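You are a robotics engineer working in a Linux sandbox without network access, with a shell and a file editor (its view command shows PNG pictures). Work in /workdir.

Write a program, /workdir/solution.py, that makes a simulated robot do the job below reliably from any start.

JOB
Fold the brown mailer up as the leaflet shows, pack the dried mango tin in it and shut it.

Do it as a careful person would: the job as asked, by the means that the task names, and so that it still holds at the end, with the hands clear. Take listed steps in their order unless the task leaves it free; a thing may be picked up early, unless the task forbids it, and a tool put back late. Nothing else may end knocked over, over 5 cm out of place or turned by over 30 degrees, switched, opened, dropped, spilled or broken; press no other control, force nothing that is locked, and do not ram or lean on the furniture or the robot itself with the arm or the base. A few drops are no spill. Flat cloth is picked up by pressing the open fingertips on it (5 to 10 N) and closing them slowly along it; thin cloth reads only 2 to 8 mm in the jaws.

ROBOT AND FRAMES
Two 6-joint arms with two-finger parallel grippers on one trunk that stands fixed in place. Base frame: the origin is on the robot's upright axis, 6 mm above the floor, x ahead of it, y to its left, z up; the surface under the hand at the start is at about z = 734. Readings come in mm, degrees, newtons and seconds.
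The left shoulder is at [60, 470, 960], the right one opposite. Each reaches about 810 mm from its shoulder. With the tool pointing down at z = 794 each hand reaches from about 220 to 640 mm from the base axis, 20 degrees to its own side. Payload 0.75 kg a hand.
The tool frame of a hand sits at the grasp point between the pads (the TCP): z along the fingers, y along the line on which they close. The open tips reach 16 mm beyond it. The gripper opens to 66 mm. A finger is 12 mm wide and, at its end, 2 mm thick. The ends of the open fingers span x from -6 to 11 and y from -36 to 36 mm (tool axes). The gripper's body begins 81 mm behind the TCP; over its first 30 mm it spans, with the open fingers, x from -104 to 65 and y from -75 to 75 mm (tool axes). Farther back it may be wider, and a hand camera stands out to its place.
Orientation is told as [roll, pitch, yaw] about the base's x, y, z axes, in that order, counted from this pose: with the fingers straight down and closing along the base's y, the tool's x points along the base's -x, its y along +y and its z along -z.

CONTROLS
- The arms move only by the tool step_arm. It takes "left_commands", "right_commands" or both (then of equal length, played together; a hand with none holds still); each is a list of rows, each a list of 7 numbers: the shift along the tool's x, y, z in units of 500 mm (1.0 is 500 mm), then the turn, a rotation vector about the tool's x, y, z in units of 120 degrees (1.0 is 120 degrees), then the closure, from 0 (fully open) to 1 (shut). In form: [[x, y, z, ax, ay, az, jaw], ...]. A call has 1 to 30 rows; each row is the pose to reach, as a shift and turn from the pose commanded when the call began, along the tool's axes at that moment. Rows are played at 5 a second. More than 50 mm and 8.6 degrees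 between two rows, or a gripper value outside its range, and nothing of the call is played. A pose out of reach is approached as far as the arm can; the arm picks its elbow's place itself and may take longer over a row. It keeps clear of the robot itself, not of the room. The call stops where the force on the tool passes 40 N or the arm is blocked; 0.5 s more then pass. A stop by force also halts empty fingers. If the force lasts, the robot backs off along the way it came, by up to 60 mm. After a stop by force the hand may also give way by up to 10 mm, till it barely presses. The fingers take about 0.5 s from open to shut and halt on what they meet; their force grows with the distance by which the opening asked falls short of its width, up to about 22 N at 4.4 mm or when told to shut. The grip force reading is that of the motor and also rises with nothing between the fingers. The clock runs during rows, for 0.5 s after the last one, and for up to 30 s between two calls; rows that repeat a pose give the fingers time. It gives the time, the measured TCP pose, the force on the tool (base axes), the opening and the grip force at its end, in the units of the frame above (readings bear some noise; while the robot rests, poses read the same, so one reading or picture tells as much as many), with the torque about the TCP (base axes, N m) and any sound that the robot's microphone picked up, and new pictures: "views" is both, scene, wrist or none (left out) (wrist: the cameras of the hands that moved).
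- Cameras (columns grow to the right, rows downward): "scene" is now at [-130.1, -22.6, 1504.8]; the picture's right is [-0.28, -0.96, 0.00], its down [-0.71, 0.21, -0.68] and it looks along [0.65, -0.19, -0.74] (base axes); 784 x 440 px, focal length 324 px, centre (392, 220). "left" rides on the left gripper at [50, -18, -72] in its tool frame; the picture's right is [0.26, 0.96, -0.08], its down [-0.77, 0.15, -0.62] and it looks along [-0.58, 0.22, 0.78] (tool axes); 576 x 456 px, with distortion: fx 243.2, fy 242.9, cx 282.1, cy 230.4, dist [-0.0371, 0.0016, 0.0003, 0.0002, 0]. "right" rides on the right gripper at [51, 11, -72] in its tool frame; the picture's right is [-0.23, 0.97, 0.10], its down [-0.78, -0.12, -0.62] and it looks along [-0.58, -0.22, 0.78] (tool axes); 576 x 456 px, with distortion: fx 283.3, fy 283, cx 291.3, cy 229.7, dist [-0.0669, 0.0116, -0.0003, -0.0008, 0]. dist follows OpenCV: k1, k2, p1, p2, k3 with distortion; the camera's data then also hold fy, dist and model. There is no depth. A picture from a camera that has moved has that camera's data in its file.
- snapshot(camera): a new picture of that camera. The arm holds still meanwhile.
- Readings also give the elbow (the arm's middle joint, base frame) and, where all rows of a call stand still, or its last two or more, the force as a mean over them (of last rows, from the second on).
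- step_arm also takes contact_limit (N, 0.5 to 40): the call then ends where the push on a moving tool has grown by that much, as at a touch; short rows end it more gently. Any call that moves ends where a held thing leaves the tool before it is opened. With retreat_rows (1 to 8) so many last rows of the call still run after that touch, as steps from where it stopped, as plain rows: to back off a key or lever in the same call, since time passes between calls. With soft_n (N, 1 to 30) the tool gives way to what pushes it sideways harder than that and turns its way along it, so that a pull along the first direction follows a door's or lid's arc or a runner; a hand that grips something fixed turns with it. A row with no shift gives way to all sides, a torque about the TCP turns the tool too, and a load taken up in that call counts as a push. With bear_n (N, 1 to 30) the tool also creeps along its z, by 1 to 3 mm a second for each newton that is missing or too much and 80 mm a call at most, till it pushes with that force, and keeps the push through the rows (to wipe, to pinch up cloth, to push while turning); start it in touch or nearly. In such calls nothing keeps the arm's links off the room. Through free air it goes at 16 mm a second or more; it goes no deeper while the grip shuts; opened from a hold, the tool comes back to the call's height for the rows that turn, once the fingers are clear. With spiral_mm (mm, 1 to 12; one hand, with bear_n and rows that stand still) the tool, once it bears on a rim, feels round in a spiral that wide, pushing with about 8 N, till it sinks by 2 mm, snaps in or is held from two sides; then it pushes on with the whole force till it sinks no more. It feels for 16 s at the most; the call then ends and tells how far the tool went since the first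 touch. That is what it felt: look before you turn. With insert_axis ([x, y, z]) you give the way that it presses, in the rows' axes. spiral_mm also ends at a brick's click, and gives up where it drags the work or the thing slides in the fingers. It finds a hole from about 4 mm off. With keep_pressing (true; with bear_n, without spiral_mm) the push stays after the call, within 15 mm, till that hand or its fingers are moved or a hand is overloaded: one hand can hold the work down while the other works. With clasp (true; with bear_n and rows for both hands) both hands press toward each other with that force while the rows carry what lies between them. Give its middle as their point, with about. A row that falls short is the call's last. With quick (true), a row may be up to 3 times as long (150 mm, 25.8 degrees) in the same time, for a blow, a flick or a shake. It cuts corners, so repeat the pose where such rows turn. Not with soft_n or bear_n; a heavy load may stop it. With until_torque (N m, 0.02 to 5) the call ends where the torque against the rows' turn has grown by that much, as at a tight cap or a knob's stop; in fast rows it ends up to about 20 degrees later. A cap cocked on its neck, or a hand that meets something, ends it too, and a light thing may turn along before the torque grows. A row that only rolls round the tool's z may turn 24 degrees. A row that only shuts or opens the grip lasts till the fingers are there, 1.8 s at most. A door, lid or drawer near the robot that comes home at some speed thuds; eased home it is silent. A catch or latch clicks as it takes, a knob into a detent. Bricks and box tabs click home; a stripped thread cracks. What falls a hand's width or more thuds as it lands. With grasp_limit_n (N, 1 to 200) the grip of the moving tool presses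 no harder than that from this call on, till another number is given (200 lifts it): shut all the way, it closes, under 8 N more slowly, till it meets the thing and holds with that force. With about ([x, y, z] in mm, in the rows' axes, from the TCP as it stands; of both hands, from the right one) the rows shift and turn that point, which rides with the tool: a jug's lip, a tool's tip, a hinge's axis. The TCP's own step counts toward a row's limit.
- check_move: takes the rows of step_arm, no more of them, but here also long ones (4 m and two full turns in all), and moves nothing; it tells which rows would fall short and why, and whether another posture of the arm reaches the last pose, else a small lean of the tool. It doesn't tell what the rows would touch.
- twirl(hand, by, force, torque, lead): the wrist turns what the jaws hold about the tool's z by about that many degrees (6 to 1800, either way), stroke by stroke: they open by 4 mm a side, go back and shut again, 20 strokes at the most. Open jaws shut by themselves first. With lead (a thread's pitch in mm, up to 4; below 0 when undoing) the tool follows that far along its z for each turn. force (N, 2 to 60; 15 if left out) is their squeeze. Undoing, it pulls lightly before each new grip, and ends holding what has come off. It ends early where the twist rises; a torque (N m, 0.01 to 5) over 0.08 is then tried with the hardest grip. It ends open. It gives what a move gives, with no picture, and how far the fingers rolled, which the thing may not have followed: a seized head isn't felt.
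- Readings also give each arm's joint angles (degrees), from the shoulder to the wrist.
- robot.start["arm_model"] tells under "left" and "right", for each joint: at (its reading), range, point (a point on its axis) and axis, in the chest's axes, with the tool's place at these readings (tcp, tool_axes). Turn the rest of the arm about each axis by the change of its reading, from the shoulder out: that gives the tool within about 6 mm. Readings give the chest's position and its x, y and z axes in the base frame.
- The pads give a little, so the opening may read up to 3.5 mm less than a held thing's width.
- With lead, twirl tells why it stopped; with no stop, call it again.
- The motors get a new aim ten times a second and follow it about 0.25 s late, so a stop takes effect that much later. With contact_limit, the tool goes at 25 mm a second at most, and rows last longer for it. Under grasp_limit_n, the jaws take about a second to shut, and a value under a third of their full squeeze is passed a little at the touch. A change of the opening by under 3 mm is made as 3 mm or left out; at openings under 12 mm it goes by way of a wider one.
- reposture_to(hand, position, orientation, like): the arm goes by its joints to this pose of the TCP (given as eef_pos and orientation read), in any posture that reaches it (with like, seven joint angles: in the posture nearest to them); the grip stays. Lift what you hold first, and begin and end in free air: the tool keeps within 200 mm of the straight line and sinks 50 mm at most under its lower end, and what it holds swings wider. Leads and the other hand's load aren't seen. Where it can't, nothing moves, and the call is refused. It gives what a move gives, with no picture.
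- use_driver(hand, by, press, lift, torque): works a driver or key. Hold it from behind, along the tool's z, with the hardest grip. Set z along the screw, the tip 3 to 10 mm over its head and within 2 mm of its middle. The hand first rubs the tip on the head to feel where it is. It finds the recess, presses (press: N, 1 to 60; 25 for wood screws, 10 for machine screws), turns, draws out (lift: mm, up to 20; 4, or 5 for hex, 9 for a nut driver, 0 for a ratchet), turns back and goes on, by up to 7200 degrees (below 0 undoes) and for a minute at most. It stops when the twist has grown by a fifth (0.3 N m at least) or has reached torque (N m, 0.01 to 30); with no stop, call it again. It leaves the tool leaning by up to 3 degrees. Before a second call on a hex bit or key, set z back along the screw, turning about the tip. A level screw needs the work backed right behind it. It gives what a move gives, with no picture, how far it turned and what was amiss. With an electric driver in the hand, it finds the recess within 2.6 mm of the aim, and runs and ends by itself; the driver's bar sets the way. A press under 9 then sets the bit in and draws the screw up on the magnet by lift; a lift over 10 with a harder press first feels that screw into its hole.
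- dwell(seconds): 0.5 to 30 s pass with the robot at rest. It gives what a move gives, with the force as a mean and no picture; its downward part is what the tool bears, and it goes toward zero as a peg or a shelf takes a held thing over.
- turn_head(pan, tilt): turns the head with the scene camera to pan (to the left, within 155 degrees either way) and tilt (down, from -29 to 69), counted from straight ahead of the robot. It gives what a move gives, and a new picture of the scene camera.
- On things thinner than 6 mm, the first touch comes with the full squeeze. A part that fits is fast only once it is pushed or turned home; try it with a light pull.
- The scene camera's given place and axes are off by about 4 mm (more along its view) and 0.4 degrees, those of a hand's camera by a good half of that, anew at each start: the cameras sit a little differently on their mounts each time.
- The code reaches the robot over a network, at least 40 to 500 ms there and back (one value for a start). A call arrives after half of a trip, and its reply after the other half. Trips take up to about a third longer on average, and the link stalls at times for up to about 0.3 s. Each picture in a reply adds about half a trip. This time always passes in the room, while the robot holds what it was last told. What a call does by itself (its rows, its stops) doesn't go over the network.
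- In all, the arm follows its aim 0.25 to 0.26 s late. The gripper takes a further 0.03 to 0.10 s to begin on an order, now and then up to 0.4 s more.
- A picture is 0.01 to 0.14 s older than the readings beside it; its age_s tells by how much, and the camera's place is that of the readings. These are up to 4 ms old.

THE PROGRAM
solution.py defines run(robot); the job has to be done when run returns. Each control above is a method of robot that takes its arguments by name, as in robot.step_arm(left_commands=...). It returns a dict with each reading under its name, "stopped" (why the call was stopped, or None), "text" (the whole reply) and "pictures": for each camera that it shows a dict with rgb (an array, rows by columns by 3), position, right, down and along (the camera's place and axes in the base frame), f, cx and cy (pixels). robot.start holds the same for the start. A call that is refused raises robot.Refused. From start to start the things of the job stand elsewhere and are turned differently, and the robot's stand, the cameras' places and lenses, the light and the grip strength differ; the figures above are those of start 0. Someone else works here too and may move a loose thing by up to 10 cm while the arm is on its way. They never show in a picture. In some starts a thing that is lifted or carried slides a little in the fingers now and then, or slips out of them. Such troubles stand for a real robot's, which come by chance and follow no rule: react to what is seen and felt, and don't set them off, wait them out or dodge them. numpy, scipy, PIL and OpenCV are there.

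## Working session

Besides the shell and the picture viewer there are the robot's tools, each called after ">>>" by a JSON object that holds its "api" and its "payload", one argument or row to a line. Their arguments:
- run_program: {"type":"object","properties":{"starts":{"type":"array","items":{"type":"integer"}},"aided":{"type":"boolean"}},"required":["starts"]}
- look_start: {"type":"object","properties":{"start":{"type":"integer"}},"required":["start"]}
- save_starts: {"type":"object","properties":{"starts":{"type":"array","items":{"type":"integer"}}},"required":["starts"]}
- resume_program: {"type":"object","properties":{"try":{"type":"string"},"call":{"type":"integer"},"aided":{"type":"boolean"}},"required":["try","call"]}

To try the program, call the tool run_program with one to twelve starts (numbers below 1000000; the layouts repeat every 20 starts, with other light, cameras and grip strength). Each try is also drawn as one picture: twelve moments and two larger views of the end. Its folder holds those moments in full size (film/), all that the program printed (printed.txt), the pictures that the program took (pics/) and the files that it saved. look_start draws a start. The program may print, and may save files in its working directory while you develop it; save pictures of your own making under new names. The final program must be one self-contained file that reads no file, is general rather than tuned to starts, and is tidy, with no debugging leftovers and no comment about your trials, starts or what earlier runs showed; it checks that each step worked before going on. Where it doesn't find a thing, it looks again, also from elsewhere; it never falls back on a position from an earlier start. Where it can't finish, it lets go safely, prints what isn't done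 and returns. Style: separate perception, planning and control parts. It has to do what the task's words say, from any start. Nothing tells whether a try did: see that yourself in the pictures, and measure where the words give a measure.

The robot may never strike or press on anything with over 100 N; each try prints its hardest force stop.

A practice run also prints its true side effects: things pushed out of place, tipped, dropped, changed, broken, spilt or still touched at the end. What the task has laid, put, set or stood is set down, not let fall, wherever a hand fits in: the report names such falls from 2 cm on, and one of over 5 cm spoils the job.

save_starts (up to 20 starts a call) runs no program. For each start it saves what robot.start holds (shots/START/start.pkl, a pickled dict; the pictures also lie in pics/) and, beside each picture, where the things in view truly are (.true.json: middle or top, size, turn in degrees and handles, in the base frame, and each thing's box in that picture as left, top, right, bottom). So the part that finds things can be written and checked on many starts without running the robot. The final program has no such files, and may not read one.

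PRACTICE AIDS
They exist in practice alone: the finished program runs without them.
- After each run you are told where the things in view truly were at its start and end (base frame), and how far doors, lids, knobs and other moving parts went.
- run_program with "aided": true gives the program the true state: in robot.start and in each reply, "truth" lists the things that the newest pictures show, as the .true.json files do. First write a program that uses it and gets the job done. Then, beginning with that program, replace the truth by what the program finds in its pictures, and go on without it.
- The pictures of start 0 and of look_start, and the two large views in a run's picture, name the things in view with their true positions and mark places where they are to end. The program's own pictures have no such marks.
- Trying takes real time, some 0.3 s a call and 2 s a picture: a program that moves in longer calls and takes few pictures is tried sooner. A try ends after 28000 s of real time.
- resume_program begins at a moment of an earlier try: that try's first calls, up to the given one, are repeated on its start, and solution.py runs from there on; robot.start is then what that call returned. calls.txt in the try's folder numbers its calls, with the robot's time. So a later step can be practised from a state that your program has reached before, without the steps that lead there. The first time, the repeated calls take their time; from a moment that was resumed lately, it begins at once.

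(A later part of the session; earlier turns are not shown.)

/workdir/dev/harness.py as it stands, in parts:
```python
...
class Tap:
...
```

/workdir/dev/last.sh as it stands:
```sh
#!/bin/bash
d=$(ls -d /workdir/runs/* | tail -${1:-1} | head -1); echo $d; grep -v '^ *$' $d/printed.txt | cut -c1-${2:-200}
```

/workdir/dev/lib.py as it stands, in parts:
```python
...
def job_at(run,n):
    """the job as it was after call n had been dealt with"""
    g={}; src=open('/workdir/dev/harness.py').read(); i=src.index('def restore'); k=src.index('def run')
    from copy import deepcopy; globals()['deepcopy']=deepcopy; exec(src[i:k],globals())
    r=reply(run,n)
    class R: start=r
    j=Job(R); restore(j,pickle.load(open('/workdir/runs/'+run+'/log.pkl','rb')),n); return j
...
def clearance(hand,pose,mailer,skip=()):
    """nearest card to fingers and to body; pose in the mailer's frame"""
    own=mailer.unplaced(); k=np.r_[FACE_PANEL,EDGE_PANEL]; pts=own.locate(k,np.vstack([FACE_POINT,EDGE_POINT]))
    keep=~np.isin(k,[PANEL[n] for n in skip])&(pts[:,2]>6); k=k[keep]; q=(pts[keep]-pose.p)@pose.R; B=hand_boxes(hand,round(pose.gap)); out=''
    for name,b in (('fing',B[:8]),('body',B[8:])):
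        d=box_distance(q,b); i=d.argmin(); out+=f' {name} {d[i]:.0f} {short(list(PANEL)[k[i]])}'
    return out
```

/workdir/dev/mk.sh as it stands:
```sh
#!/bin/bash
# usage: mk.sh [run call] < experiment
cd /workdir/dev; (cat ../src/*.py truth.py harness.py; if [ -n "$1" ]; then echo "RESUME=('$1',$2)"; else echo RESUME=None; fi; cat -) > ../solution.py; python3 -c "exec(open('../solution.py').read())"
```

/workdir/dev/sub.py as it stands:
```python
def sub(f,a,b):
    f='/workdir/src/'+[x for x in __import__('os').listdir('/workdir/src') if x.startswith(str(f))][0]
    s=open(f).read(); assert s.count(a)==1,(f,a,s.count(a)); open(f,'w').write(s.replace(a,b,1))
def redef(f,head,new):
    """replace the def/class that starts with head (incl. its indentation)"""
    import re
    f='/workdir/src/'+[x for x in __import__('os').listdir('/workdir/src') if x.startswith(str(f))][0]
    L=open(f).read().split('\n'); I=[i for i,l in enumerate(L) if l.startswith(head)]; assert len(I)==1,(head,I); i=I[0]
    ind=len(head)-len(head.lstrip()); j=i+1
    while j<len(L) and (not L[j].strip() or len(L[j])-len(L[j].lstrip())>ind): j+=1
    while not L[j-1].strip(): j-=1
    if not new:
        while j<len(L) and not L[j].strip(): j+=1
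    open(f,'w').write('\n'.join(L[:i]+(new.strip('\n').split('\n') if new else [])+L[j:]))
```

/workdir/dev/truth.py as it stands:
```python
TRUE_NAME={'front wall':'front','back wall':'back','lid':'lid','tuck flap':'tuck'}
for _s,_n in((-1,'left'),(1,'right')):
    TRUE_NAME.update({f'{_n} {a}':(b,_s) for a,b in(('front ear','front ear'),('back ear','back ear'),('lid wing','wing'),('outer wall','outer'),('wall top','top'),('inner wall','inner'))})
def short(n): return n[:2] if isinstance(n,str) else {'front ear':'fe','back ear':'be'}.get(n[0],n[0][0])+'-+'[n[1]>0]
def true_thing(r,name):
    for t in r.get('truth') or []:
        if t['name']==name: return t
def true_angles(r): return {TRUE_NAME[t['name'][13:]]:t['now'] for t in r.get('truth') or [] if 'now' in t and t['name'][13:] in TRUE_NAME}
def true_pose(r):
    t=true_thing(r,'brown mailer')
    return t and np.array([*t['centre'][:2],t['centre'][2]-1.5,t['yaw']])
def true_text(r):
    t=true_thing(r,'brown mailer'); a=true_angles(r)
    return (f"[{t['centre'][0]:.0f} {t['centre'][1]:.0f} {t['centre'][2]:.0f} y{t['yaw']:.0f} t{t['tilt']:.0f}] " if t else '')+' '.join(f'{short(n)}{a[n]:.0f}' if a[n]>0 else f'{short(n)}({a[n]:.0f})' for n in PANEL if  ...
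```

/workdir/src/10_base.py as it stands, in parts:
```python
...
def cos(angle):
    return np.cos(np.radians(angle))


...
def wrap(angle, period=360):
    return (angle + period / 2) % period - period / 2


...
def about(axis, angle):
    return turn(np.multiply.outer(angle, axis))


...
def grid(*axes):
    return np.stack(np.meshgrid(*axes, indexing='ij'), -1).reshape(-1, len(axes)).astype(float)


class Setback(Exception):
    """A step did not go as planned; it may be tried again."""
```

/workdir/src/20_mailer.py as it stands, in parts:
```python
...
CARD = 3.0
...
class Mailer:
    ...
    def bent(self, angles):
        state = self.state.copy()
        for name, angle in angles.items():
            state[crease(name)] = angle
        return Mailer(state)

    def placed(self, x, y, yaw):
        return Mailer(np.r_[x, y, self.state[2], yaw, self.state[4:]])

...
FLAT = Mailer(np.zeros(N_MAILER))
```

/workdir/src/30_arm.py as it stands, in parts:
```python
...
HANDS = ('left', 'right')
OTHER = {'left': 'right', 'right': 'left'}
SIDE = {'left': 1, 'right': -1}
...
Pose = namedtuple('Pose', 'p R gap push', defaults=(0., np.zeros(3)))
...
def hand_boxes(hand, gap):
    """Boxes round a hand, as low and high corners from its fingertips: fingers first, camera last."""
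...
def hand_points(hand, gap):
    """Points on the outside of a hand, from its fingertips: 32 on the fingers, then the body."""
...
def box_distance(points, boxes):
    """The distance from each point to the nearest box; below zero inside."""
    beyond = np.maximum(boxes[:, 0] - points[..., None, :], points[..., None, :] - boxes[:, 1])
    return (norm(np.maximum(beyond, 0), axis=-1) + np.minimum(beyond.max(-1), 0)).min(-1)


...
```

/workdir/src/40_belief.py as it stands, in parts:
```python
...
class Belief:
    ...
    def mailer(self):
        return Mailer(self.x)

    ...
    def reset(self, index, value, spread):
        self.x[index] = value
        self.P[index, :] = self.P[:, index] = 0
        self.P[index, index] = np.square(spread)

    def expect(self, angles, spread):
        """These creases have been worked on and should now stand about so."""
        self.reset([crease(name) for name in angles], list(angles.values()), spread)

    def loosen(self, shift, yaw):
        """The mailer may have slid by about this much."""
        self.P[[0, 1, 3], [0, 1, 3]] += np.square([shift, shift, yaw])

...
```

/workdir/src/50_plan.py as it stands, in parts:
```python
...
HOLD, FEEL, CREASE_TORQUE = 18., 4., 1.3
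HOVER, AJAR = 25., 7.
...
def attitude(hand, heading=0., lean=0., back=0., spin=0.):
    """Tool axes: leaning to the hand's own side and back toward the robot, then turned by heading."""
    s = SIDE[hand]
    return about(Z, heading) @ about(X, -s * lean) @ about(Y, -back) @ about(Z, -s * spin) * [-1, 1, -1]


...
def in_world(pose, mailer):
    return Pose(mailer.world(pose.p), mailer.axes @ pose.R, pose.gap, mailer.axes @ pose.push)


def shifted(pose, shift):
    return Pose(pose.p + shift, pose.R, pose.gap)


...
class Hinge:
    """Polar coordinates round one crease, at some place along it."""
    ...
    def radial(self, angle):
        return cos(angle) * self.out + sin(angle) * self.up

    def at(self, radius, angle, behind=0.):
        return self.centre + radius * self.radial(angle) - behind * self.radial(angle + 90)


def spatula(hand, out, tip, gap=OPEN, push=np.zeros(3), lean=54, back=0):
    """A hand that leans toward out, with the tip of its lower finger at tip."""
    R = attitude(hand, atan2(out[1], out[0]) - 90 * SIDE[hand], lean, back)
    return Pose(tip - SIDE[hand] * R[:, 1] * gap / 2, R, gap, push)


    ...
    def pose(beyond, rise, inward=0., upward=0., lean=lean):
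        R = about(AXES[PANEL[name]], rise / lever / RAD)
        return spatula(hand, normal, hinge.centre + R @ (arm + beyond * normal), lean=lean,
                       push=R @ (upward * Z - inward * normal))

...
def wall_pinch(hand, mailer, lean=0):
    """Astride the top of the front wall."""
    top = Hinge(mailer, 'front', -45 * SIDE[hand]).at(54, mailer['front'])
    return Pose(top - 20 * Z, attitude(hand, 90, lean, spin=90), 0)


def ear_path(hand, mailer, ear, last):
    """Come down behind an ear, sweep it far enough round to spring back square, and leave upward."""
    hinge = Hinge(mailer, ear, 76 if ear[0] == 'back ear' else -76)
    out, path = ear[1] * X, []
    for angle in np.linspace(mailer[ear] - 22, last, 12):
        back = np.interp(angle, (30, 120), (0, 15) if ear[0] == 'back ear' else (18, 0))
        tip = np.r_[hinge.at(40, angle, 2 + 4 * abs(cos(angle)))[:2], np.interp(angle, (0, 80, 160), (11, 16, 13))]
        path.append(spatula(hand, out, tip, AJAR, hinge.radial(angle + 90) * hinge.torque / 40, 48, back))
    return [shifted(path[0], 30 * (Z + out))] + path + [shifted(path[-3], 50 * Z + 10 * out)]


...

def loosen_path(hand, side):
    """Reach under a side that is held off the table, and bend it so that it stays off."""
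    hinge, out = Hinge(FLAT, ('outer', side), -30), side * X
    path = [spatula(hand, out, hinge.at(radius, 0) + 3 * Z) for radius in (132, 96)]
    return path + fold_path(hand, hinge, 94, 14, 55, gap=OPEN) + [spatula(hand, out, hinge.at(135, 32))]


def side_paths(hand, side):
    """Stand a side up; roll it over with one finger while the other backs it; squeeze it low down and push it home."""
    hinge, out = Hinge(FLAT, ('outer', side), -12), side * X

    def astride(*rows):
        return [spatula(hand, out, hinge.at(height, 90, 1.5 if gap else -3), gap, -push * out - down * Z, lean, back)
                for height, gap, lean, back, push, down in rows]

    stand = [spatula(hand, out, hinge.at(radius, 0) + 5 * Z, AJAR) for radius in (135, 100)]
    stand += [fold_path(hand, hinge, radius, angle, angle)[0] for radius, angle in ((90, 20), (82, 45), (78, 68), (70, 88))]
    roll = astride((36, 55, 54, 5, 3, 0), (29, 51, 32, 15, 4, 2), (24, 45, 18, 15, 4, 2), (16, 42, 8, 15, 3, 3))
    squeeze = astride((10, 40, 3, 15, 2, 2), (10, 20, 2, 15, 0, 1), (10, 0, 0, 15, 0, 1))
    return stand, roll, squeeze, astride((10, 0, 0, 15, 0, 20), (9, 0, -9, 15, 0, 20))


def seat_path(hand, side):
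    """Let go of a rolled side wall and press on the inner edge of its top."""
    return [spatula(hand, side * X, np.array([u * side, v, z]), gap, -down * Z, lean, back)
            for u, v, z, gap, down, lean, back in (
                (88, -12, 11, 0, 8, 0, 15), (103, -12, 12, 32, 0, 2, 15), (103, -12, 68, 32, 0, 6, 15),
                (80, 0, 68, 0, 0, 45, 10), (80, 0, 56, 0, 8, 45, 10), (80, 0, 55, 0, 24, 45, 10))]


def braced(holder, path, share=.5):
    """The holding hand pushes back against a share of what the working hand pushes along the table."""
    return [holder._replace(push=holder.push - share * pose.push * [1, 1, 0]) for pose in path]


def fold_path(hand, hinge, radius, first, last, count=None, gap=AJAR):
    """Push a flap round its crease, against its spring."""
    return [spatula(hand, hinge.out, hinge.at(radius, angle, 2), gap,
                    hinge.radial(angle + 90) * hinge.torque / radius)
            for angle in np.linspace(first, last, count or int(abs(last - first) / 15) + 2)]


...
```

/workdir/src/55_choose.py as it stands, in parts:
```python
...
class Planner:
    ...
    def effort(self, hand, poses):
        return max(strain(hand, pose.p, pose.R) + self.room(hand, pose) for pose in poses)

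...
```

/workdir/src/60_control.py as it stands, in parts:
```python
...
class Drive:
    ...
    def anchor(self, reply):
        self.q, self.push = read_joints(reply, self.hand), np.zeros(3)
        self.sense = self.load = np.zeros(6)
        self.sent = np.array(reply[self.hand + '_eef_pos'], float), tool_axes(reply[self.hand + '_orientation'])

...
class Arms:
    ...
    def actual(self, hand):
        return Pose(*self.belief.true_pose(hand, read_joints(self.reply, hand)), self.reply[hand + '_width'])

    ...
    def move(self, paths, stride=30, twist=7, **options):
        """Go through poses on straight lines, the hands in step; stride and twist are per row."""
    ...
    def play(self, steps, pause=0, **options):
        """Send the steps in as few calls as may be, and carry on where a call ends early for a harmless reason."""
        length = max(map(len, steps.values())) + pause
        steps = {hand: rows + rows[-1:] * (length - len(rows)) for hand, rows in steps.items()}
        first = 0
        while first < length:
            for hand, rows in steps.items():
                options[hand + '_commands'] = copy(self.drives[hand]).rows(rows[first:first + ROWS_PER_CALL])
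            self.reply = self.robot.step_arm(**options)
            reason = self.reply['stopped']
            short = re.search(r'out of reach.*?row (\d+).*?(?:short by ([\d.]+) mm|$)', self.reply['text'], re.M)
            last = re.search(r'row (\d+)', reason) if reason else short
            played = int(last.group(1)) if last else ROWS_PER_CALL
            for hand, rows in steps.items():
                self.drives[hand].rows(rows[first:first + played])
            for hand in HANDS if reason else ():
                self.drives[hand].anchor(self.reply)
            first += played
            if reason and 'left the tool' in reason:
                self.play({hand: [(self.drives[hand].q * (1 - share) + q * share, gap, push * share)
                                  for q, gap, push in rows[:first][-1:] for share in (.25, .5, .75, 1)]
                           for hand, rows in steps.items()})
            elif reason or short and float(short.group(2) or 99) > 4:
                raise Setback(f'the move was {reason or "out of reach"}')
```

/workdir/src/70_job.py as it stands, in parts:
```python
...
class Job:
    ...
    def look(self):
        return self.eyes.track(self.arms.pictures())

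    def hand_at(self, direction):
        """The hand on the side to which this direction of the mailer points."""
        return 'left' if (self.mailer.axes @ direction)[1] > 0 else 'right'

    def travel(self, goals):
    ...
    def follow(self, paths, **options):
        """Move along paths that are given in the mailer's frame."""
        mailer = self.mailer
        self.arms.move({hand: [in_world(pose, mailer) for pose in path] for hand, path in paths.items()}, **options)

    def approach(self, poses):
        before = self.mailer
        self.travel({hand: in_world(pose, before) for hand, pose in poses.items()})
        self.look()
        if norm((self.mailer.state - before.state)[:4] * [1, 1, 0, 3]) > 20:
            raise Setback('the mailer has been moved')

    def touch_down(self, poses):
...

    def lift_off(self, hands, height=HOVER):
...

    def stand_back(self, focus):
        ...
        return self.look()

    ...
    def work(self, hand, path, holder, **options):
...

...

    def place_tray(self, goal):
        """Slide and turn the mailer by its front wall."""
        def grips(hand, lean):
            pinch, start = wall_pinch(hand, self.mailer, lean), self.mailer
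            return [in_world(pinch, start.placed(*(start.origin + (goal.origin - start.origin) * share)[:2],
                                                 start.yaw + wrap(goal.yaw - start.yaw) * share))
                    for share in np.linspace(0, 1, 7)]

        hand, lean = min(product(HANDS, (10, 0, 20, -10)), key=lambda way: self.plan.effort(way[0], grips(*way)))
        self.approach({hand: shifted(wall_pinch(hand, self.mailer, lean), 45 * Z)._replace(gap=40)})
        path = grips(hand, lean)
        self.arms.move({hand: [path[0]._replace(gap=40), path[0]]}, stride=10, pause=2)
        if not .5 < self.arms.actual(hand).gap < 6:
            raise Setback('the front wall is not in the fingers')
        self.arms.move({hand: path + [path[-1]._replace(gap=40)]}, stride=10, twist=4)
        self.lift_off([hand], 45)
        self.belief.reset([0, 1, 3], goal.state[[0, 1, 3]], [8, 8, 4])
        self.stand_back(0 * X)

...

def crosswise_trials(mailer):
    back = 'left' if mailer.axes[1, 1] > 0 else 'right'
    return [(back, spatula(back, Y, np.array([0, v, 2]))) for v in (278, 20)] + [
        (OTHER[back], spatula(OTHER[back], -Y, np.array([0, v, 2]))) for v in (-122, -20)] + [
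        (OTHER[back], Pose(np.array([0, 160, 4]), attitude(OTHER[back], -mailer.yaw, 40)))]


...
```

```bash
cd /workdir && cat > /tmp/e.py <<'E'
exec(open('/workdir/dev/sub.py').read())
redef(50,'def side_paths','''
def side_paths(hand, side):
    """Stand a side up; roll it over with one finger while the other backs it; squeeze it low down and push it home."""
    hinge, out = Hinge(FLAT, ('outer', side), -20), side * X

    def astride(*rows):
        return [spatula(hand, out, np.array([(92 if gap else 88) * side, v, z]), gap, -push * out - down * Z, lean, back)
                for v, z, gap, lean, back, push, down in rows]

    stand = [spatula(hand, out, hinge.at(radius, 0) + 5 * Z, AJAR) for radius in (135, 100)]
    stand += [fold_path(hand, hinge, radius, angle, angle)[0] for radius, angle in ((90, 20), (82, 45), (78, 68), (70, 88))]
    roll = astride((-20, 37, 55, 54, 0, 3, 0), (-20, 30, 51, 32, 6, 4, 2), (-17, 25, 45, 18, 11, 4, 2))
    squeeze = astride((-13, 17, 42, 8, 15, 2, 2), (-12, 11, 40, 3, 15, 0, 2), (-12, 11, 20, 2, 15, 0, 1), (-12, 11, 0, 0, 15, 0, 1))
    return stand, roll, squeeze, astride((-12, 11, 0, 0, 15, 0, 20), (-12, 10, 0, -10, 15, 0, 20))
''')
sub(50,'def ear_path','''def tilted(pose, side):
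    """Lift the mailer a little, one of its sides more than the other."""
    return Pose(pose.p + 15 * Z, about(Y, -3 * side) @ pose.R, pose.gap)


def ear_path''')
redef(70,'    def place_tray','''
    def pinch_front(self, hand, lean):
        self.approach({hand: shifted(wall_pinch(hand, self.mailer, lean), 45 * Z)._replace(gap=40)})
        pinch = wall_pinch(hand, self.mailer, lean)
        self.follow({hand: [pinch._replace(gap=40), pinch]}, stride=10, pause=2)
        if not .5 < self.arms.actual(hand).gap < 6:
            raise Setback('the front wall is not in the fingers')
        return pinch

    def place_tray(self, goal):
        """Slide and turn the mailer by its front wall."""
        def grips(hand, lean):
            pinch, start = wall_pinch(hand, self.mailer, lean), self.mailer
            return [in_world(pinch, start.placed(*(start.origin + (goal.origin - start.origin) * share)[:2],
                                                 start.yaw + wrap(goal.yaw - start.yaw) * share))
                    for share in np.linspace(0, 1, 7)]

        hand, lean = min(product(HANDS, (10, 0, 20, -10)), key=lambda way: self.plan.effort(way[0], grips(*way)))
        self.pinch_front(hand, lean)
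        path = grips(hand, lean)
        self.arms.move({hand: path + [path[-1]._replace(gap=40)]}, stride=10, twist=4)
        self.lift_off([hand], 45)
        self.belief.reset([0, 1, 3], goal.state[[0, 1, 3]], [8, 8, 4])
        self.stand_back(0 * X)
''')
sub(70,'''

def crosswise_trials''','''
    def loosen_side(self, side):
        hand = self.hand_at(side * X)
        path = loosen_path(hand, side)
        self.travel({hand: in_world(shifted(path[0], 10 * Z), self.mailer)})
        pinch = self.pinch_front(OTHER[hand], 10)
        self.follow({OTHER[hand]: [tilted(pinch, side)], hand: path[:1]}, stride=8)
        self.follow({hand: path[1:2]}, stride=10)
        self.follow({OTHER[hand]: [pinch, pinch._replace(push=-HOLD * Z)], hand: path[1:3]}, stride=8)
        self.work(hand, path[3:], pinch._replace(push=-HOLD * Z), stride=6)
        self.follow({OTHER[hand]: [pinch, pinch._replace(gap=40)]})
        self.lift_off([OTHER[hand]], 45)
        self.belief.expect({('outer', side): 15, ('top', side): 8, ('inner', side): 8}, 8)
        self.belief.expect({name: self.mailer[name] for name in ('front', 'back')}, 4)
        self.belief.loosen(4, 2)

    def fold_side(self, side):
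        hand = self.hand_at(side * X)
        other = OTHER[hand]
        stand, roll, squeeze, sink = side_paths(hand, side)
        second = self.mailer['inner', -side] > 70
        hold = clamp_path if second else squaring_path
        self.approach({hand: shifted(stand[0], 10 * Z), other: hold(other, self.mailer, -side)[0]})
        path = hold(other, self.mailer, -side)
        self.follow({other: path}, stride=8 if second else 4)
        self.work(hand, stand, path[-1], stride=7)
        self.work(hand, roll, path[-1], stride=4, twist=3)
        if second:
            self.follow({other: path[::-1] + [shifted(path[0], -50 * side * X)]}, stride=12)
        self.follow({hand: squeeze}, stride=4, twist=3, pause=2)
        if not 7 < self.arms.actual(hand).gap < 11:
            raise Setback('the side wall does not close round its ears')
        self.follow({hand: sink[:1]}, pause=15)
        self.follow({hand: sink[1:]}, twist=.7, pause=5)
        self.follow({hand: seat_path(hand, side)}, stride=10, pause=12)
        self.lift_off(HANDS, 40)
        self.belief.expect({(name, side): 90 for name in ('outer', 'top', 'inner')}, 3)
        self.belief.expect({'front': 90, 'back': 90}, 3)
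        self.belief.loosen(4, 2)
        self.look()


def crosswise_trials''')
sub(50,'def loosen_path','''def clamp_path(hand, mailer, side):
    """Take hold of a finished side wall."""
    R = attitude(hand, -mailer.yaw // 90 * 0 + 90 - 90 * side - 90 * SIDE[hand], 2, 15)
    return [Pose(np.array([87.3 * side, -16, z]), R, gap, -down * Z)
            for z, gap, down in ((75, 30, 0), (24, 30, 0), (24, 0, 0), (24, 0, 10))]


def loosen_path'''.replace('-mailer.yaw // 90 * 0 + ',''))
E
python3 /tmp/e.py; grep -n "be+\|prise" <(dev/last.sh 9) | cut -c1-200 | tail -12; sed -n '145,168p' runs/054_start0/calls.txt | cut -c1-100
```

```text
2:#146 370s look q0.81 [371 6 736 y-86] fr81 ba71 li(-12) tu48 fe-(-11) be-(-5) fe+88 be+86 o+10 t+3 i+3 | [377 9 735 y-86 t0] fr81 ba71 li(-13) tu50 fe-(-11) be-(-6) fe+88 be+86 o+10 t+8
3:#149 380s look q0.80 [372 6 736 y-87] fr81 ba71 li(-12) tu48 fe-(-11) be-(-5) fe+88 be+86 o+10 t+3 i+3 | [377 9 735 y-86 t0] fr81 ba71 li(-13) fe-(-11) fe+88 be+86 o+10 t+8
4:#156 400s look q0.86 [372 6 736 y-87] fr82 ba71 li(-12) tu48 fe-86 be-(-5) fe+88 be+86 o+10 t+3 i+3 | [377 9 735 y-86 t0] fr82 ba71 li(-13) fe-87 be-(-6) fe+88 be+86 o+10
5:#159 406s look q0.79 [372 6 736 y-87] fr82 ba71 li(-12) tu48 fe-86 be-(-5) fe+88 be+86 o+10 t+3 i+3 | [377 9 735 y-86 t0] fr82 ba71 li(-13) fe-87 be-(-6) fe+88 be+86 o+10 t+8
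6:#166 426s look q0.84 [372 7 736 y-87] fr82 ba71 li(-12) tu48 fe-86 be-89 fe+88 be+86 o+10 t+3 i+3 | [378 10 735 y-86 t0] fr82 ba71 li(-13) fe-87 be-88 fe+88 be+86 o+10 t+8
7:#168 432s look q0.77 [352 -46 736 y-77] fr82 ba71 li(-12) tu48 fe-85 be-89 fe+88 be+86 o+10 t+4 i+3 | [358 -42 735 y-77 t0] li(-13) fe-87 be-88 fe+59 be+85 o+7 t+7
145 368.9 s step_arm
146 369.9 s step_arm
147 374.9 s step_arm
148 379.0 s step_arm
149 380.0 s step_arm
150 382.3 s step_arm
151 384.3 s step_arm
152 391.4 s step_arm
153 394.8 s step_arm
154 397.1 s step_arm
155 399.3 s step_arm
156 400.3 s step_arm
157 403.5 s step_arm
158 404.7 s step_arm
159 405.7 s step_arm
160 408.0 s step_arm
161 410.0 s step_arm
162 416.9 s step_arm
163 420.3 s step_arm
164 422.4 s step_arm
165 424.6 s step_arm
166 425.6 s step_arm
167 431.0 s step_arm
168 432.1 s step_arm
```

```bash
cd /workdir && dev/mk.sh 054_start0 166 <<'E'
def main(j):
    Tap.verbose=2
    j.fold_side(1)
    j.loosen_side(-1)
    j.fold_side(-1)
    j.stand_back(0*X)
E
```

```text
(no output)
```

>>> {"api": "resume_program", "payload": {
  "try": "054_start0",
  "call": 166,
  "aided": true
}}

```text
start 0: the program ran to its end; ended at 572 s after 39 calls; force stops 0; side effects: none; picture: runs/063_start0/film.png
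truly, at the start (base frame, mm): brown mailer middle [366.0, 130.0, 735.0], turned 48.0 degrees; dried mango tin middle [428.0, -286.0, 751.0], turned -156.0 degrees; brown mailer inside top [363.0, 133.0, 737.0], turned 48.0 degrees; brown mailer right outer wall middle [444.0, 217.0, 735.0], turned to -0.0 degrees (shut 90.0, open 0.0); brown mailer right wall top middle [464.0, 240.0, 735.0], turned to 0.0 degrees (shut 90.0, open 0.0); brown mailer right back ear middle [380.0, 268.0, 735.0], turned to 0.0 degrees (shut 90.0, open 0.0); brown mailer right inner wall middle [484.0, 261.0, 735.0], turned to 0.0 degrees (shut 90.0, open 0.0); brown mailer right front ear middle [501.0, 159.0, 735.0], turned to -0.0 degrees (shut 90.0, open 0.0); brown mailer back wall middle [304.0, 185.0, 735.0], turned to -0.0 degrees (shut 90.0, open 0.0); brown mailer front wall middle [427.0, 75.0, 735.0], turned to 0.0 degrees (shut 90.0, open 0.0); brown mailer right lid wing middle [308.0, 314.0, 735.0], turned to 0.0 degrees (shut 90.0, open 0.0); brown mailer lid middle [243.0, 240.0, 735.0], turned to -0.0 degrees (shut 90.0, open 0.0); brown mailer left front ear middle [351.0, -8.0, 735.0], turned to -0.0 degrees (shut 90.0, open 0.0); brown mailer left outer wall middle [287.0, 42.0, 735.0], turned to -0.0 degrees (shut 90.0, open 0.0); brown mailer left back ear middle [230.0, 101.0, 735.0], turned to 0.0 degrees (shut 90.0, open 0.0); brown mailer left inner wall middle [247.0, -2.0, 735.0], turned to 0.0 degrees (shut 90.0, open 0.0)
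truly, at the end (base frame, mm): brown mailer middle [381.0, 13.0, 735.0], turned -87.0 degrees; dried mango tin middle [504.0, -368.0, 751.0], turned -156.0 degrees; brown mailer inside top [385.0, 13.0, 737.0], turned -87.0 degrees; brown mailer left wall top middle [376.0, 100.0, 788.0], turned to 93.0 degrees (shut 90.0, open 0.0); brown mailer right wall top middle [386.0, -75.0, 788.0], turned to 92.7 degrees (shut 90.0, open 0.0); brown mailer left lid wing middle [446.0, 115.0, 843.0], turned to -0.6 degrees (shut 90.0, open 0.0); brown mailer left outer wall middle [376.0, 103.0, 762.0], turned to 89.5 degrees (shut 90.0, open 0.0); brown mailer left inner wall middle [376.0, 96.0, 762.0], turned to 86.2 degrees (shut 90.0, open 0.0); brown mailer right outer wall middle [386.0, -78.0, 762.0], turned to 89.5 degrees (shut 90.0, open 0.0); brown mailer right inner wall middle [386.0, -71.0, 762.0], turned to 86.5 degrees (shut 90.0, open 0.0); brown mailer right lid wing middle [457.0, -82.0, 843.0], turned to 0.1 degrees (shut 90.0, open 0.0); brown mailer front wall middle [325.0, 9.0, 761.0], turned to 89.9 degrees (shut 90.0, open 0.0); brown mailer tuck flap middle [450.0, 17.0, 913.0], turned to 50.5 degrees (shut 90.0, open 0.0); brown mailer lid middle [451.0, 17.0, 842.0], turned to -12.9 degrees (shut 90.0, open 0.0); brown mailer back wall middle [438.0, 16.0, 762.0], turned to 89.3 degrees (shut 90.0, open 0.0)
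truly, parts that move: brown mailer right outer wall turns from 90 (shut) to 0 (open) degrees: -0 at the start, -0 to 90.5 on the way, 89.5 at the end; brown mailer right wall top turns from 90 (shut) to 0 (open) degrees: 0 at the start, 0 to 98.9 on the way, 92.7 at the end; brown mailer right back ear turns from 90 (shut) to 0 (open) degrees: 0 at the start, 0 to 90.1 on the way, 89.5 at the end; brown mailer right inner wall turns from 90 (shut) to 0 (open) degrees: 0 at the start, 0 to 109.1 on the way, 86.5 at the end; brown mailer right front ear turns from 90 (shut) to 0 (open) degrees: -0 at the start, -0 to 90.2 on the way, 89.5 at the end; brown mailer back wall turns from 90 (shut) to 0 (open) degrees: -0 at the start, -0 to 89.3 on the way, 89.3 at the end; brown mailer front wall turns from 90 (shut) to 0 (open) degrees: 0 at the start, 0 to 89.9 on the way, 89.9 at the end; brown mailer right lid wing turns from 90 (shut) to 0 (open) degrees: 0 at the start, 0 to 0.1 on the way, 0.1 at the end
```

```bash
cd /workdir && dev/last.sh 1 220
```

```text
/workdir/runs/063_start0
#167 432s l(-87,33,77)e(1,2,0)w53 F(0,1,2) r(223,-18,18)e(-2,2,1)w6 F(0,-3,2) | [378 10 735 y-86 t0] fr82 ba71 li(-13) fe-87 be-88 fe+88 o+10 t+8
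#168 433s look q0.83 [373 7 736 y-87] fr82 ba71 li(-12) tu48 fe-86 be-89 fe+88 be+86 o+10 t+3 i+4 | [378 10 735 y-86 t0] fr82 ba71 li(-13) fe-87 be-88 fe+88 o+10 t+8
#169 438s l(-91,14,42)e(-3,3,0)w23 F(-2,0,21) | [380 11 735 y-87 t0] fr88 ba88 li(-13) fe-83 be-84 fe+88 o+10 t+8
#170 444s l(-92,14,42)e(-3,3,0)w22 F(-5,-2,20) r(92,-22,73)e(-3,-2,1)w6 F(4,-3,3) | [380 11 736 y-87 t0] fr89 fe-82 be-84 fe+89 be+89 o+88 t+14 i+4
#171 449s l(-89,15,43)e(-1,3,0)w24 F(-6,-3,15) r(91,-18,28)e(-1,-1,3)w44 F(8,-5,6) | [380 11 735 y-87 t0] fr88 ba88 fe-85 be-86 fe+90 be+90 o+90 t+99 i+12
   ! 172 stopped in row 4 (right hand): the held thing left the tool; the commanded pose is now the measured one
#172 452s r(88,-16,18)e(-21,-4,11)w42 F(2,-2,0) | [380 13 735 y-87 t0] fr87 ba87 fe-90 be-92 fe+90 be+90 o+90 t+98 i+36
#173 454s r(88,-16,17)e(-5,-3,1)w42 F(5,-4,3) | [380 13 735 y-87 t0] fr87 ba87 fe-90 be-92 fe+90 be+90 o+90 t+98 i+37
#174 457s r(86,-14,14)e(-6,-2,3)w8 F(2,-4,5) | [380 16 735 y-87 t0] fr87 ba86 fe-94 be-96 fe+90 be+90 o+90 t+71 i+109
   ! 175 heard: click, click
#175 462s r(86,-13,13)e(-7,-1,2)w8 F(-4,2,21) | [380 16 735 y-87 t0] fr87 ba86 fe-93 be-96 fe+90 be+90 o+90 t+80 i+100
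#176 467s r(88,-13,12)e(-5,-1,2)w10 F(6,-7,23) | [380 15 735 y-87 t0] fr87 ba87 fe-93 be-96 fe+90 be+90 o+90 t+81 i+100
#177 474s r(79,-3,54)e(-1,-3,-1)w0 F(2,-5,28) | [380 12 735 y-87 t0] fr88 fe-88 be-89 fe+90 be+90 o+90 t+95 i+86
#178 476s r(79,-3,54)e(-1,-3,-1)w0 F(2,-5,28) | [380 12 735 y-87 t0] fr88 fe-88 be-89 fe+90 be+90 o+90 t+95 i+86
#179 479s l(-89,16,83)e(-1,-1,-2)w28 F(0,0,-5) r(80,1,98)e(0,1,3)w0 F(0,1,-5) | [380 12 735 y-87 t0] fr88 li(-13) fe-86 be-88 fe+90 be+90 o+90 t+93 i+86
#180 480s look q0.88 [375 9 736 y-87] fr89 ba88 li(-12) tu48 fe-86 be-89 fe+88 be+86 o+89 t+90 i+90 | [380 12 735 y-87 t0] fr88 li(-13) fe-86 be-88 fe+90 be+90 o+90 t+93 i+86
#181 487s l(-221,-31,15)e(1,-1,0)w66 F(-2,-3,3) | [380 12 735 y-87 t0] fr88 ba88 li(-13) fe-86 fe+90 be+90 o+90 t+93 i+86
#182 491s r(44,-39,79)e(-1,-1,-2)w40 F(5,-4,1) | [380 12 735 y-87 t0] fr88 ba88 li(-13) fe-86 be-88 fe+90 be+90 o+90 t+93 i+86
#183 493s look q0.74 [375 9 736 y-87] fr89 ba88 li(-12) tu48 fe-86 be-89 fe+88 be+86 o+89 t+89 i+90 | [380 12 735 y-87 t0] fr88 ba88 li(-13) fe-86 be-88 fe+90 be+90 o+90 t+93 i+86
#184 497s r(45,-58,33)e(0,-1,-3)w2 F(-1,-1,3) | [378 11 735 y-87 t0] fr89 ba88 li(-13) fe-86 be-88 fe+90 be+90 o+90 t+93 i+86
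#185 498s l(-221,-31,4)e(1,0,-1)w66 F(-2,-2,5) r(44,-57,49)e(-1,-1,-1)w2 F(-7,5,-4) | [377 14 752 y-87 t3] fr90 ba88 li(-13) fe-86 be-88 fe+90 be+90 o+90 t+93 i+86
#186 500s l(-187,-30,4)e(0,0,-1)w66 F(-4,-4,3) | [377 14 753 y-86 t3] fr90 ba88 li(-13) fe-86 be-88 fe+90 be+90 o+90 t+93 i+86
#187 503s l(-180,-28,26)e(2,2,4)w66 F(1,4,-7) r(46,-57,33)e(1,0,-2)w2 F(0,0,19) | [378 10 735 y-87 t0] fr90 ba88 fe-86 be-88 o-12 t-6 i-6 fe+90 be+90 o+90 t+93 i+86
#188 508s l(-204,-28,76)e(1,2,3)w66 F(3,4,-5) r(47,-57,32)e(2,0,-3)w2 F(1,-1,18) | [378 10 735 y-87 t0] fr90 ba88 li(-13) fe-86 o-18 fe+90 be+90 o+90 t+93 i+86
#189 511s r(43,-37,37)e(-2,1,1)w40 F(-2,1,-4) | [378 10 735 y-87 t0] fr90 ba88 li(-13) fe-86 o-18 fe+90 be+90 o+90 t+93 i+86
#190 512s r(46,-37,79)e(1,1,-1)w40 F(-1,0,-4) | [378 10 735 y-87 t0] fr90 ba88 li(-13) fe-86 o-18 fe+90 be+90 o+90 t+93 i+86
#191 517s l(-224,-21,18)e(2,-1,2)w6 F(-1,-4,4) r(103,-16,76)e(0,0,2)w31 F(0,0,2) | [378 10 735 y-87 t0] fr90 ba88 li(-13) fe-86 o-18 fe+90 be+90 o+90 t+93 i+86
#192 518s look q0.78 [373 8 736 y-87] fr90 ba88 li(-12) tu48 fe-86 be-89 o-12 t-6 i-6 fe+88 be+86 o+89 t+88 i+91 | [378 10 735 y-87 t0] fr90 ba88 li(-13) fe-86 o-18 fe+90 be+90 o+90 t+93 i+86
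#193 523s r(92,-16,24)e(1,0,0)w9 F(-3,2,13) | [378 10 737 y-87 t1] fr90 ba88 li(-13) fe-86 o-18 fe+90 be+90 o+90 t+94 i+86
#194 530s l(-94,-22,73)e(0,-2,1)w6 F(-5,-4,3) r(93,-15,23)e(1,1,-1)w9 F(2,0,14) | [378 10 738 y-87 t2] fr90 fe-89 be-89 o-88 t-5 i-4 fe+90 be+90 o+90 t+94 i+86
#195 534s l(-91,-20,26)e(0,-3,1)w44 F(-9,-4,5) r(92,-16,23)e(1,0,-1)w9 F(5,-3,7) | [378 10 735 y-87 t0] fr90 ba88 fe-90 be-90 o-90 t-100 i-16 fe+90 be+90 o+90 t+94 i+86
#196 539s r(150,-16,76)e(-2,0,2)w29 F(-6,4,-2) | [378 6 735 y-86 t0] fr90 ba88 fe-90 be-90 o-90 t-99 i-16 fe+90 be+90 o+90 t+93 i+86
#197 542s l(-91,-12,11)e(1,0,0)w8 F(-5,-3,5) | [383 10 735 y-87 t0] fr90 ba88 fe-90 be-90 o-90 t-74 i-106 fe+90 be+90 o+90 t+93 i+86
   ! 198 heard: click, click
#198 547s l(-91,-12,11)e(1,0,0)w8 F(5,3,20) | [383 11 735 y-87 t0] fr90 ba89 fe-90 be-90 o-90 t-80 i-100 fe+90 be+90 o+90 t+93 i+86
#199 552s l(-94,-12,10)e(-1,0,-1)w11 F(-8,-4,21) | [383 11 735 y-87 t0] fr90 ba89 fe-90 be-90 o-90 t-81 i-100 fe+90 be+90 o+90 t+93 i+86
#200 560s l(-82,-1,55)e(-2,-2,0)w0 F(-2,-4,31) | [381 13 735 y-87 t0] fr90 fe-90 be-90 o-90 t-94 i-86 fe+90 be+90 o+90 t+93 i+86
#201 562s l(-82,-1,55)e(-2,-2,0)w0 F(-2,-4,29) | [381 13 735 y-87 t0] fr90 fe-90 be-90 o-90 t-94 i-86 fe+90 be+90 o+90 t+93 i+86
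#202 565s l(-82,-1,97)e(-2,-1,2)w0 F(0,0,-5) r(150,-17,117)e(-2,-1,2)w29 F(-1,1,-4) | [381 13 735 y-87 t0] li(-13) fe-90 be-90 o-90 t-93 i-86 fe+90 be+90 o+90 t+93 i+86
#203 566s look q0.82 [376 10 736 y-87] fr88 ba89 li(-12) tu48 fe-86 be-89 o-89 t-93 i-93 fe+88 be+86 o+89 t+88 i+91 | [381 13 735 y-87 t0] fr90 ba89 li(-13) fe-90 o-90 t-93 i-86 be+90 o+90 t+93 i+86
#204 570s l(-221,-50,148)e(0,2,3)w66 F(5,4,-2) r(220,-78,146)e(0,0,1)w66 F(-5,4,-2) | [381 13 735 y-87 t0] fr90 li(-13) tu50 fe-90 o-90 t-93 i-86 be+90 o+90 t+93 i+86
#205 571s look q0.94 [376 10 736 y-87] fr88 ba89 li(-12) tu49 fe-86 be-89 o-89 t-93 i-94 fe+88 be+86 o+89 t+88 i+91 | [381 13 735 y-87 t0] fr90 ba89 li(-13) tu50 o-90 t-93 i-86 o+90 t+93 i+86
```

```bash
cd /workdir && cat > /tmp/e.py <<'E'
exec(open('/workdir/dev/sub.py').read())
sub(50,'def braced','''def prop_path(hand, side):
    """Press on the floor, then straighten up till the side of the gripper props the lid."""
    return [Pose(np.array([22 * side, -10, CARD + 1]), attitude(hand, 90 - 90 * side - 90 * SIDE[hand], 20, back, 90), 0, -HOLD * Z)
            for back in (16, 0)]


def wing_path(hand, mailer, side, last):
    """Reach behind a wing and sweep it round, following the lid as it gives way; then come back out."""
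    def pose(angle, radius, load):
        lid = min(mailer['lid'], np.interp(angle, (95, 160), (mailer['lid'], -30)))
        hinge = Hinge(mailer.bent({'lid': lid}), ('wing', side), 165)
        return spatula(hand, side * X, hinge.at(radius, angle, 2 + 5 * abs(cos(angle))), AJAR,
                       load * hinge.radial(angle + 90) * hinge.torque / radius, 56, np.interp(angle, (60, 140), (0, 12)))

    first = mailer['wing', side] - 25
    path = [pose(angle, np.interp(angle, (90, 160), (31, 35)), k > 0) for k, angle in enumerate(np.linspace(first, last, 13))]
    return [shifted(path[0], 35 * side * X)] + path, [pose(120, 34, 0), pose(80, 34, 0), pose(40, 60, 0)]


def braced''')
sub(70,'''

def crosswise_trials''','''
    def fold_wing(self, side, last=160):
        hand = self.hand_at(side * X)
        landing, holder = prop_path(OTHER[hand], -side)
        self.travel({hand: in_world(shifted(wing_path(hand, self.mailer, side, last)[0][0], 15 * side * X), self.mailer)})
        self.touch_down({OTHER[hand]: landing})
        self.follow({OTHER[hand]: [holder]}, twist=3)
        self.belief.expect({'lid': min(self.mailer['lid'], -20)}, 4.5)
        self.look()
        sweep, leave = wing_path(hand, self.mailer, side, last)
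        for pose in sweep: self.work(hand, [pose], holder, stride=5)
        self.work(hand, leave, holder, stride=12)
        self.follow({OTHER[hand]: [landing]}, twist=4)
        self.lift_off([OTHER[hand]], 65)
        self.belief.expect({('wing', side): 55}, 32)
        self.belief.expect({'lid': -17}, 8)
        self.belief.loosen(3, 1.5)
        self.look()


def crosswise_trials''')
sub(60,'''            for hand in HANDS if reason else ():
                self.drives[hand].anchor(self.reply)
            first += played
            if reason and 'left the tool' in reason:
                self.play({hand: [(self.drives[hand].q * (1 - share) + q * share, gap, push * share)
                                  for q, gap, push in rows[:first][-1:] for share in (.25, .5, .75, 1)]
                           for hand, rows in steps.items()})''','''            wanted = {hand: (drive.q, drive.gap, drive.push) for hand, drive in self.drives.items()}
            for hand in HANDS if reason else ():
                self.drives[hand].anchor(self.reply)
            first += played
            if reason and 'left the tool' in reason:
                self.play({hand: [(self.drives[hand].q * (1 - share) + q * share, gap, push * share) for share in (.25, .5, .75, 1)]
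                           for hand, (q, gap, push) in wanted.items()})''')
E
python3 /tmp/e.py; cat > /tmp/s.py <<'E'
exec(open('/workdir/dev/lib.py').read())
j=job_at('063_start0',205); m=j.mailer.bent({'lid':-20})
def dense(hand,gap): return np.vstack([grid(*(np.linspace(a,b,int((b-a)/12)+2) for a,b in zip(*box))) for box in hand_boxes(hand,gap)[8:]]+[hand_points(hand,gap)[:32]])
hand,side,o='left',-1,'right'
for Q in prop_path(o,-side): print(round(j.plan.effort(o,[in_world(Q,m)])),clearance(o,Q,m.bent({('wing',1):88})))
a,b=wing_path(hand,m,side,160)
for P in a+b: print(P.p,round(j.plan.effort(hand,[in_world(P,m)])),clearance(hand,P,m,[('wing',side)]), box_distance((dense(hand,7)@P.R.T+P.p-Q.p)@Q.R,hand_boxes(o,0)).min().round())
E
python3 /tmp/s.py
```

```text
0  fing 3 fr body -1 w+
0  fing 15 t+ body -6 w+
[-137.7    94.81  102.49] 0  fing 52 li body 105 tu 122.0
[-102.7    94.81  102.49] 0  fing 18 li body 73 tu 99.0
[-106.85   88.27  104.97] 0  fing 20 li body 78 tu 96.0
[-109.06   80.6   107.87] 0  fing 23 li body 81 tu 91.0
[-108.89   72.33  111.  ] 0  fing 22 li body 82 tu 85.0
[-106.1    64.19  114.08] 0  fing 22 li body 81 tu 77.0
[-100.73   56.99  116.81] 0  fing 23 li body 78 tu 68.0
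[-93.17  51.51 118.88] 0  fing 25 li body 73 tu 58.0
[-84.1   48.37 120.07] 0  fing 24 li body 68 tu 49.0
[-75.76  47.86 120.55] 0  fing 22 li body 63 tu 42.0
[-68.25  50.75 120.76] 0  fing 19 li body 58 tu 40.0
[-60.59  55.36 120.01] 0  fing 14 li body 52 tu 38.0
[-53.28  61.75 117.99] 0  fing 6 li body 44 tu 38.0
[-46.94  69.83 114.44] 0  fing 1 li body 35 tu 42.0
[-64.44  51.43 121.05] 0  fing 19 li body 56 tu 39.0
[-86.27  45.96 120.98] 0  fing 27 li body 70 tu 49.0
[-127.25   44.92  121.37] 0  fing 51 li body 104 tu 85.0
```

```bash
cd /workdir && sed -i 's/Pose(np.array(\[22 \* side, -10, CARD + 1\])/Pose(np.array([4 * side, -10, CARD + 1])/; s/for back in (16, 0)\]/for back in (13, 0)]/' src/50_plan.py && dev/mk.sh 063_start0 205 <<'E'
def main(j):
    Tap.verbose=2
    j.fold_wing(1)
    Tap.verbose=0
    j.fold_wing(-1)
    j.stand_back(0*X)
E
```

```text
(no output)
```

>>> {"api": "resume_program", "payload": {
  "try": "063_start0",
  "call": 205,
  "aided": true
}}

```text
start 0: the program ran to its end; ended at 670 s after 52 calls; force stops 0; side effects: none; picture: runs/064_start0/film.png
truly, at the start (base frame, mm): brown mailer middle [366.0, 130.0, 735.0], turned 48.0 degrees; dried mango tin middle [428.0, -286.0, 751.0], turned -156.0 degrees; brown mailer inside top [363.0, 133.0, 737.0], turned 48.0 degrees; brown mailer right outer wall middle [444.0, 217.0, 735.0], turned to -0.0 degrees (shut 90.0, open 0.0); brown mailer right wall top middle [464.0, 240.0, 735.0], turned to 0.0 degrees (shut 90.0, open 0.0); brown mailer right back ear middle [380.0, 268.0, 735.0], turned to 0.0 degrees (shut 90.0, open 0.0); brown mailer right inner wall middle [484.0, 261.0, 735.0], turned to 0.0 degrees (shut 90.0, open 0.0); brown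 mailer right front ear middle [501.0, 159.0, 735.0], turned to -0.0 degrees (shut 90.0, open 0.0); brown mailer back wall middle [304.0, 185.0, 735.0], turned to -0.0 degrees (shut 90.0, open 0.0); brown mailer front wall middle [427.0, 75.0, 735.0], turned to 0.0 degrees (shut 90.0, open 0.0); brown mailer right lid wing middle [308.0, 314.0, 735.0], turned to 0.0 degrees (shut 90.0, open 0.0); brown mailer lid middle [243.0, 240.0, 735.0], turned to -0.0 degrees (shut 90.0, open 0.0); brown mailer left front ear middle [351.0, -8.0, 735.0], turned to -0.0 degrees (shut 90.0, open 0.0); brown mailer left outer wall middle [287.0, 42.0, 735.0], turned to -0.0 degrees (shut 90.0, open 0.0); brown mailer left back ear middle [230.0, 101.0, 735.0], turned to 0.0 degrees (shut 90.0, open 0.0); brown mailer left inner wall middle [247.0, -2.0, 735.0], turned to 0.0 degrees (shut 90.0, open 0.0)
truly, at the end (base frame, mm): brown mailer middle [381.0, 12.0, 735.0], turned -87.0 degrees; dried mango tin middle [504.0, -368.0, 751.0], turned -156.0 degrees; brown mailer inside top [385.0, 13.0, 737.0], turned -87.0 degrees; brown mailer left wall top middle [376.0, 100.0, 788.0], turned to 93.0 degrees (shut 90.0, open 0.0); brown mailer right wall top middle [386.0, -75.0, 788.0], turned to 92.7 degrees (shut 90.0, open 0.0); brown mailer left lid wing middle [430.0, 96.0, 847.0], turned to 86.7 degrees (shut 90.0, open 0.0); brown mailer left outer wall middle [376.0, 103.0, 762.0], turned to 89.5 degrees (shut 90.0, open 0.0); brown mailer left inner wall middle [376.0, 96.0, 762.0], turned to 86.3 degrees (shut 90.0, open 0.0); brown mailer right lid wing middle [439.0, -64.0, 847.0], turned to 90.7 degrees (shut 90.0, open 0.0); brown mailer right outer wall middle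 [386.0, -79.0, 762.0], turned to 89.5 degrees (shut 90.0, open 0.0); brown mailer right inner wall middle [386.0, -71.0, 762.0], turned to 86.5 degrees (shut 90.0, open 0.0); brown mailer front wall middle [324.0, 9.0, 761.0], turned to 89.9 degrees (shut 90.0, open 0.0); brown mailer tuck flap middle [453.0, 16.0, 913.0], turned to 50.5 degrees (shut 90.0, open 0.0); brown mailer lid middle [452.0, 16.0, 841.0], turned to -14.3 degrees (shut 90.0, open 0.0); brown mailer back wall middle [438.0, 15.0, 762.0], turned to 89.2 degrees (shut 90.0, open 0.0)
truly, parts that move: brown mailer right outer wall turns from 90 (shut) to 0 (open) degrees: -0 at the start, -0 to 90.5 on the way, 89.5 at the end; brown mailer right wall top turns from 90 (shut) to 0 (open) degrees: 0 at the start, 0 to 98.9 on the way, 92.7 at the end; brown mailer right back ear turns from 90 (shut) to 0 (open) degrees: 0 at the start, 0 to 90.1 on the way, 89.5 at the end; brown mailer right inner wall turns from 90 (shut) to 0 (open) degrees: 0 at the start, 0 to 109.1 on the way, 86.5 at the end; brown mailer right front ear turns from 90 (shut) to 0 (open) degrees: -0 at the start, -0 to 90.2 on the way, 89.5 at the end; brown mailer back wall turns from 90 (shut) to 0 (open) degrees: -0 at the start, -0 to 89.3 on the way, 89.2 at the end; brown mailer front wall turns from 90 (shut) to 0 (open) degrees: 0 at the start, 0 to 89.9 on the way, 89.9 at the end; brown mailer right lid wing turns from 90 (shut) to 0 (open) degrees: 0 at the start, 0 to 172 on the way, 90.7 at the end
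```

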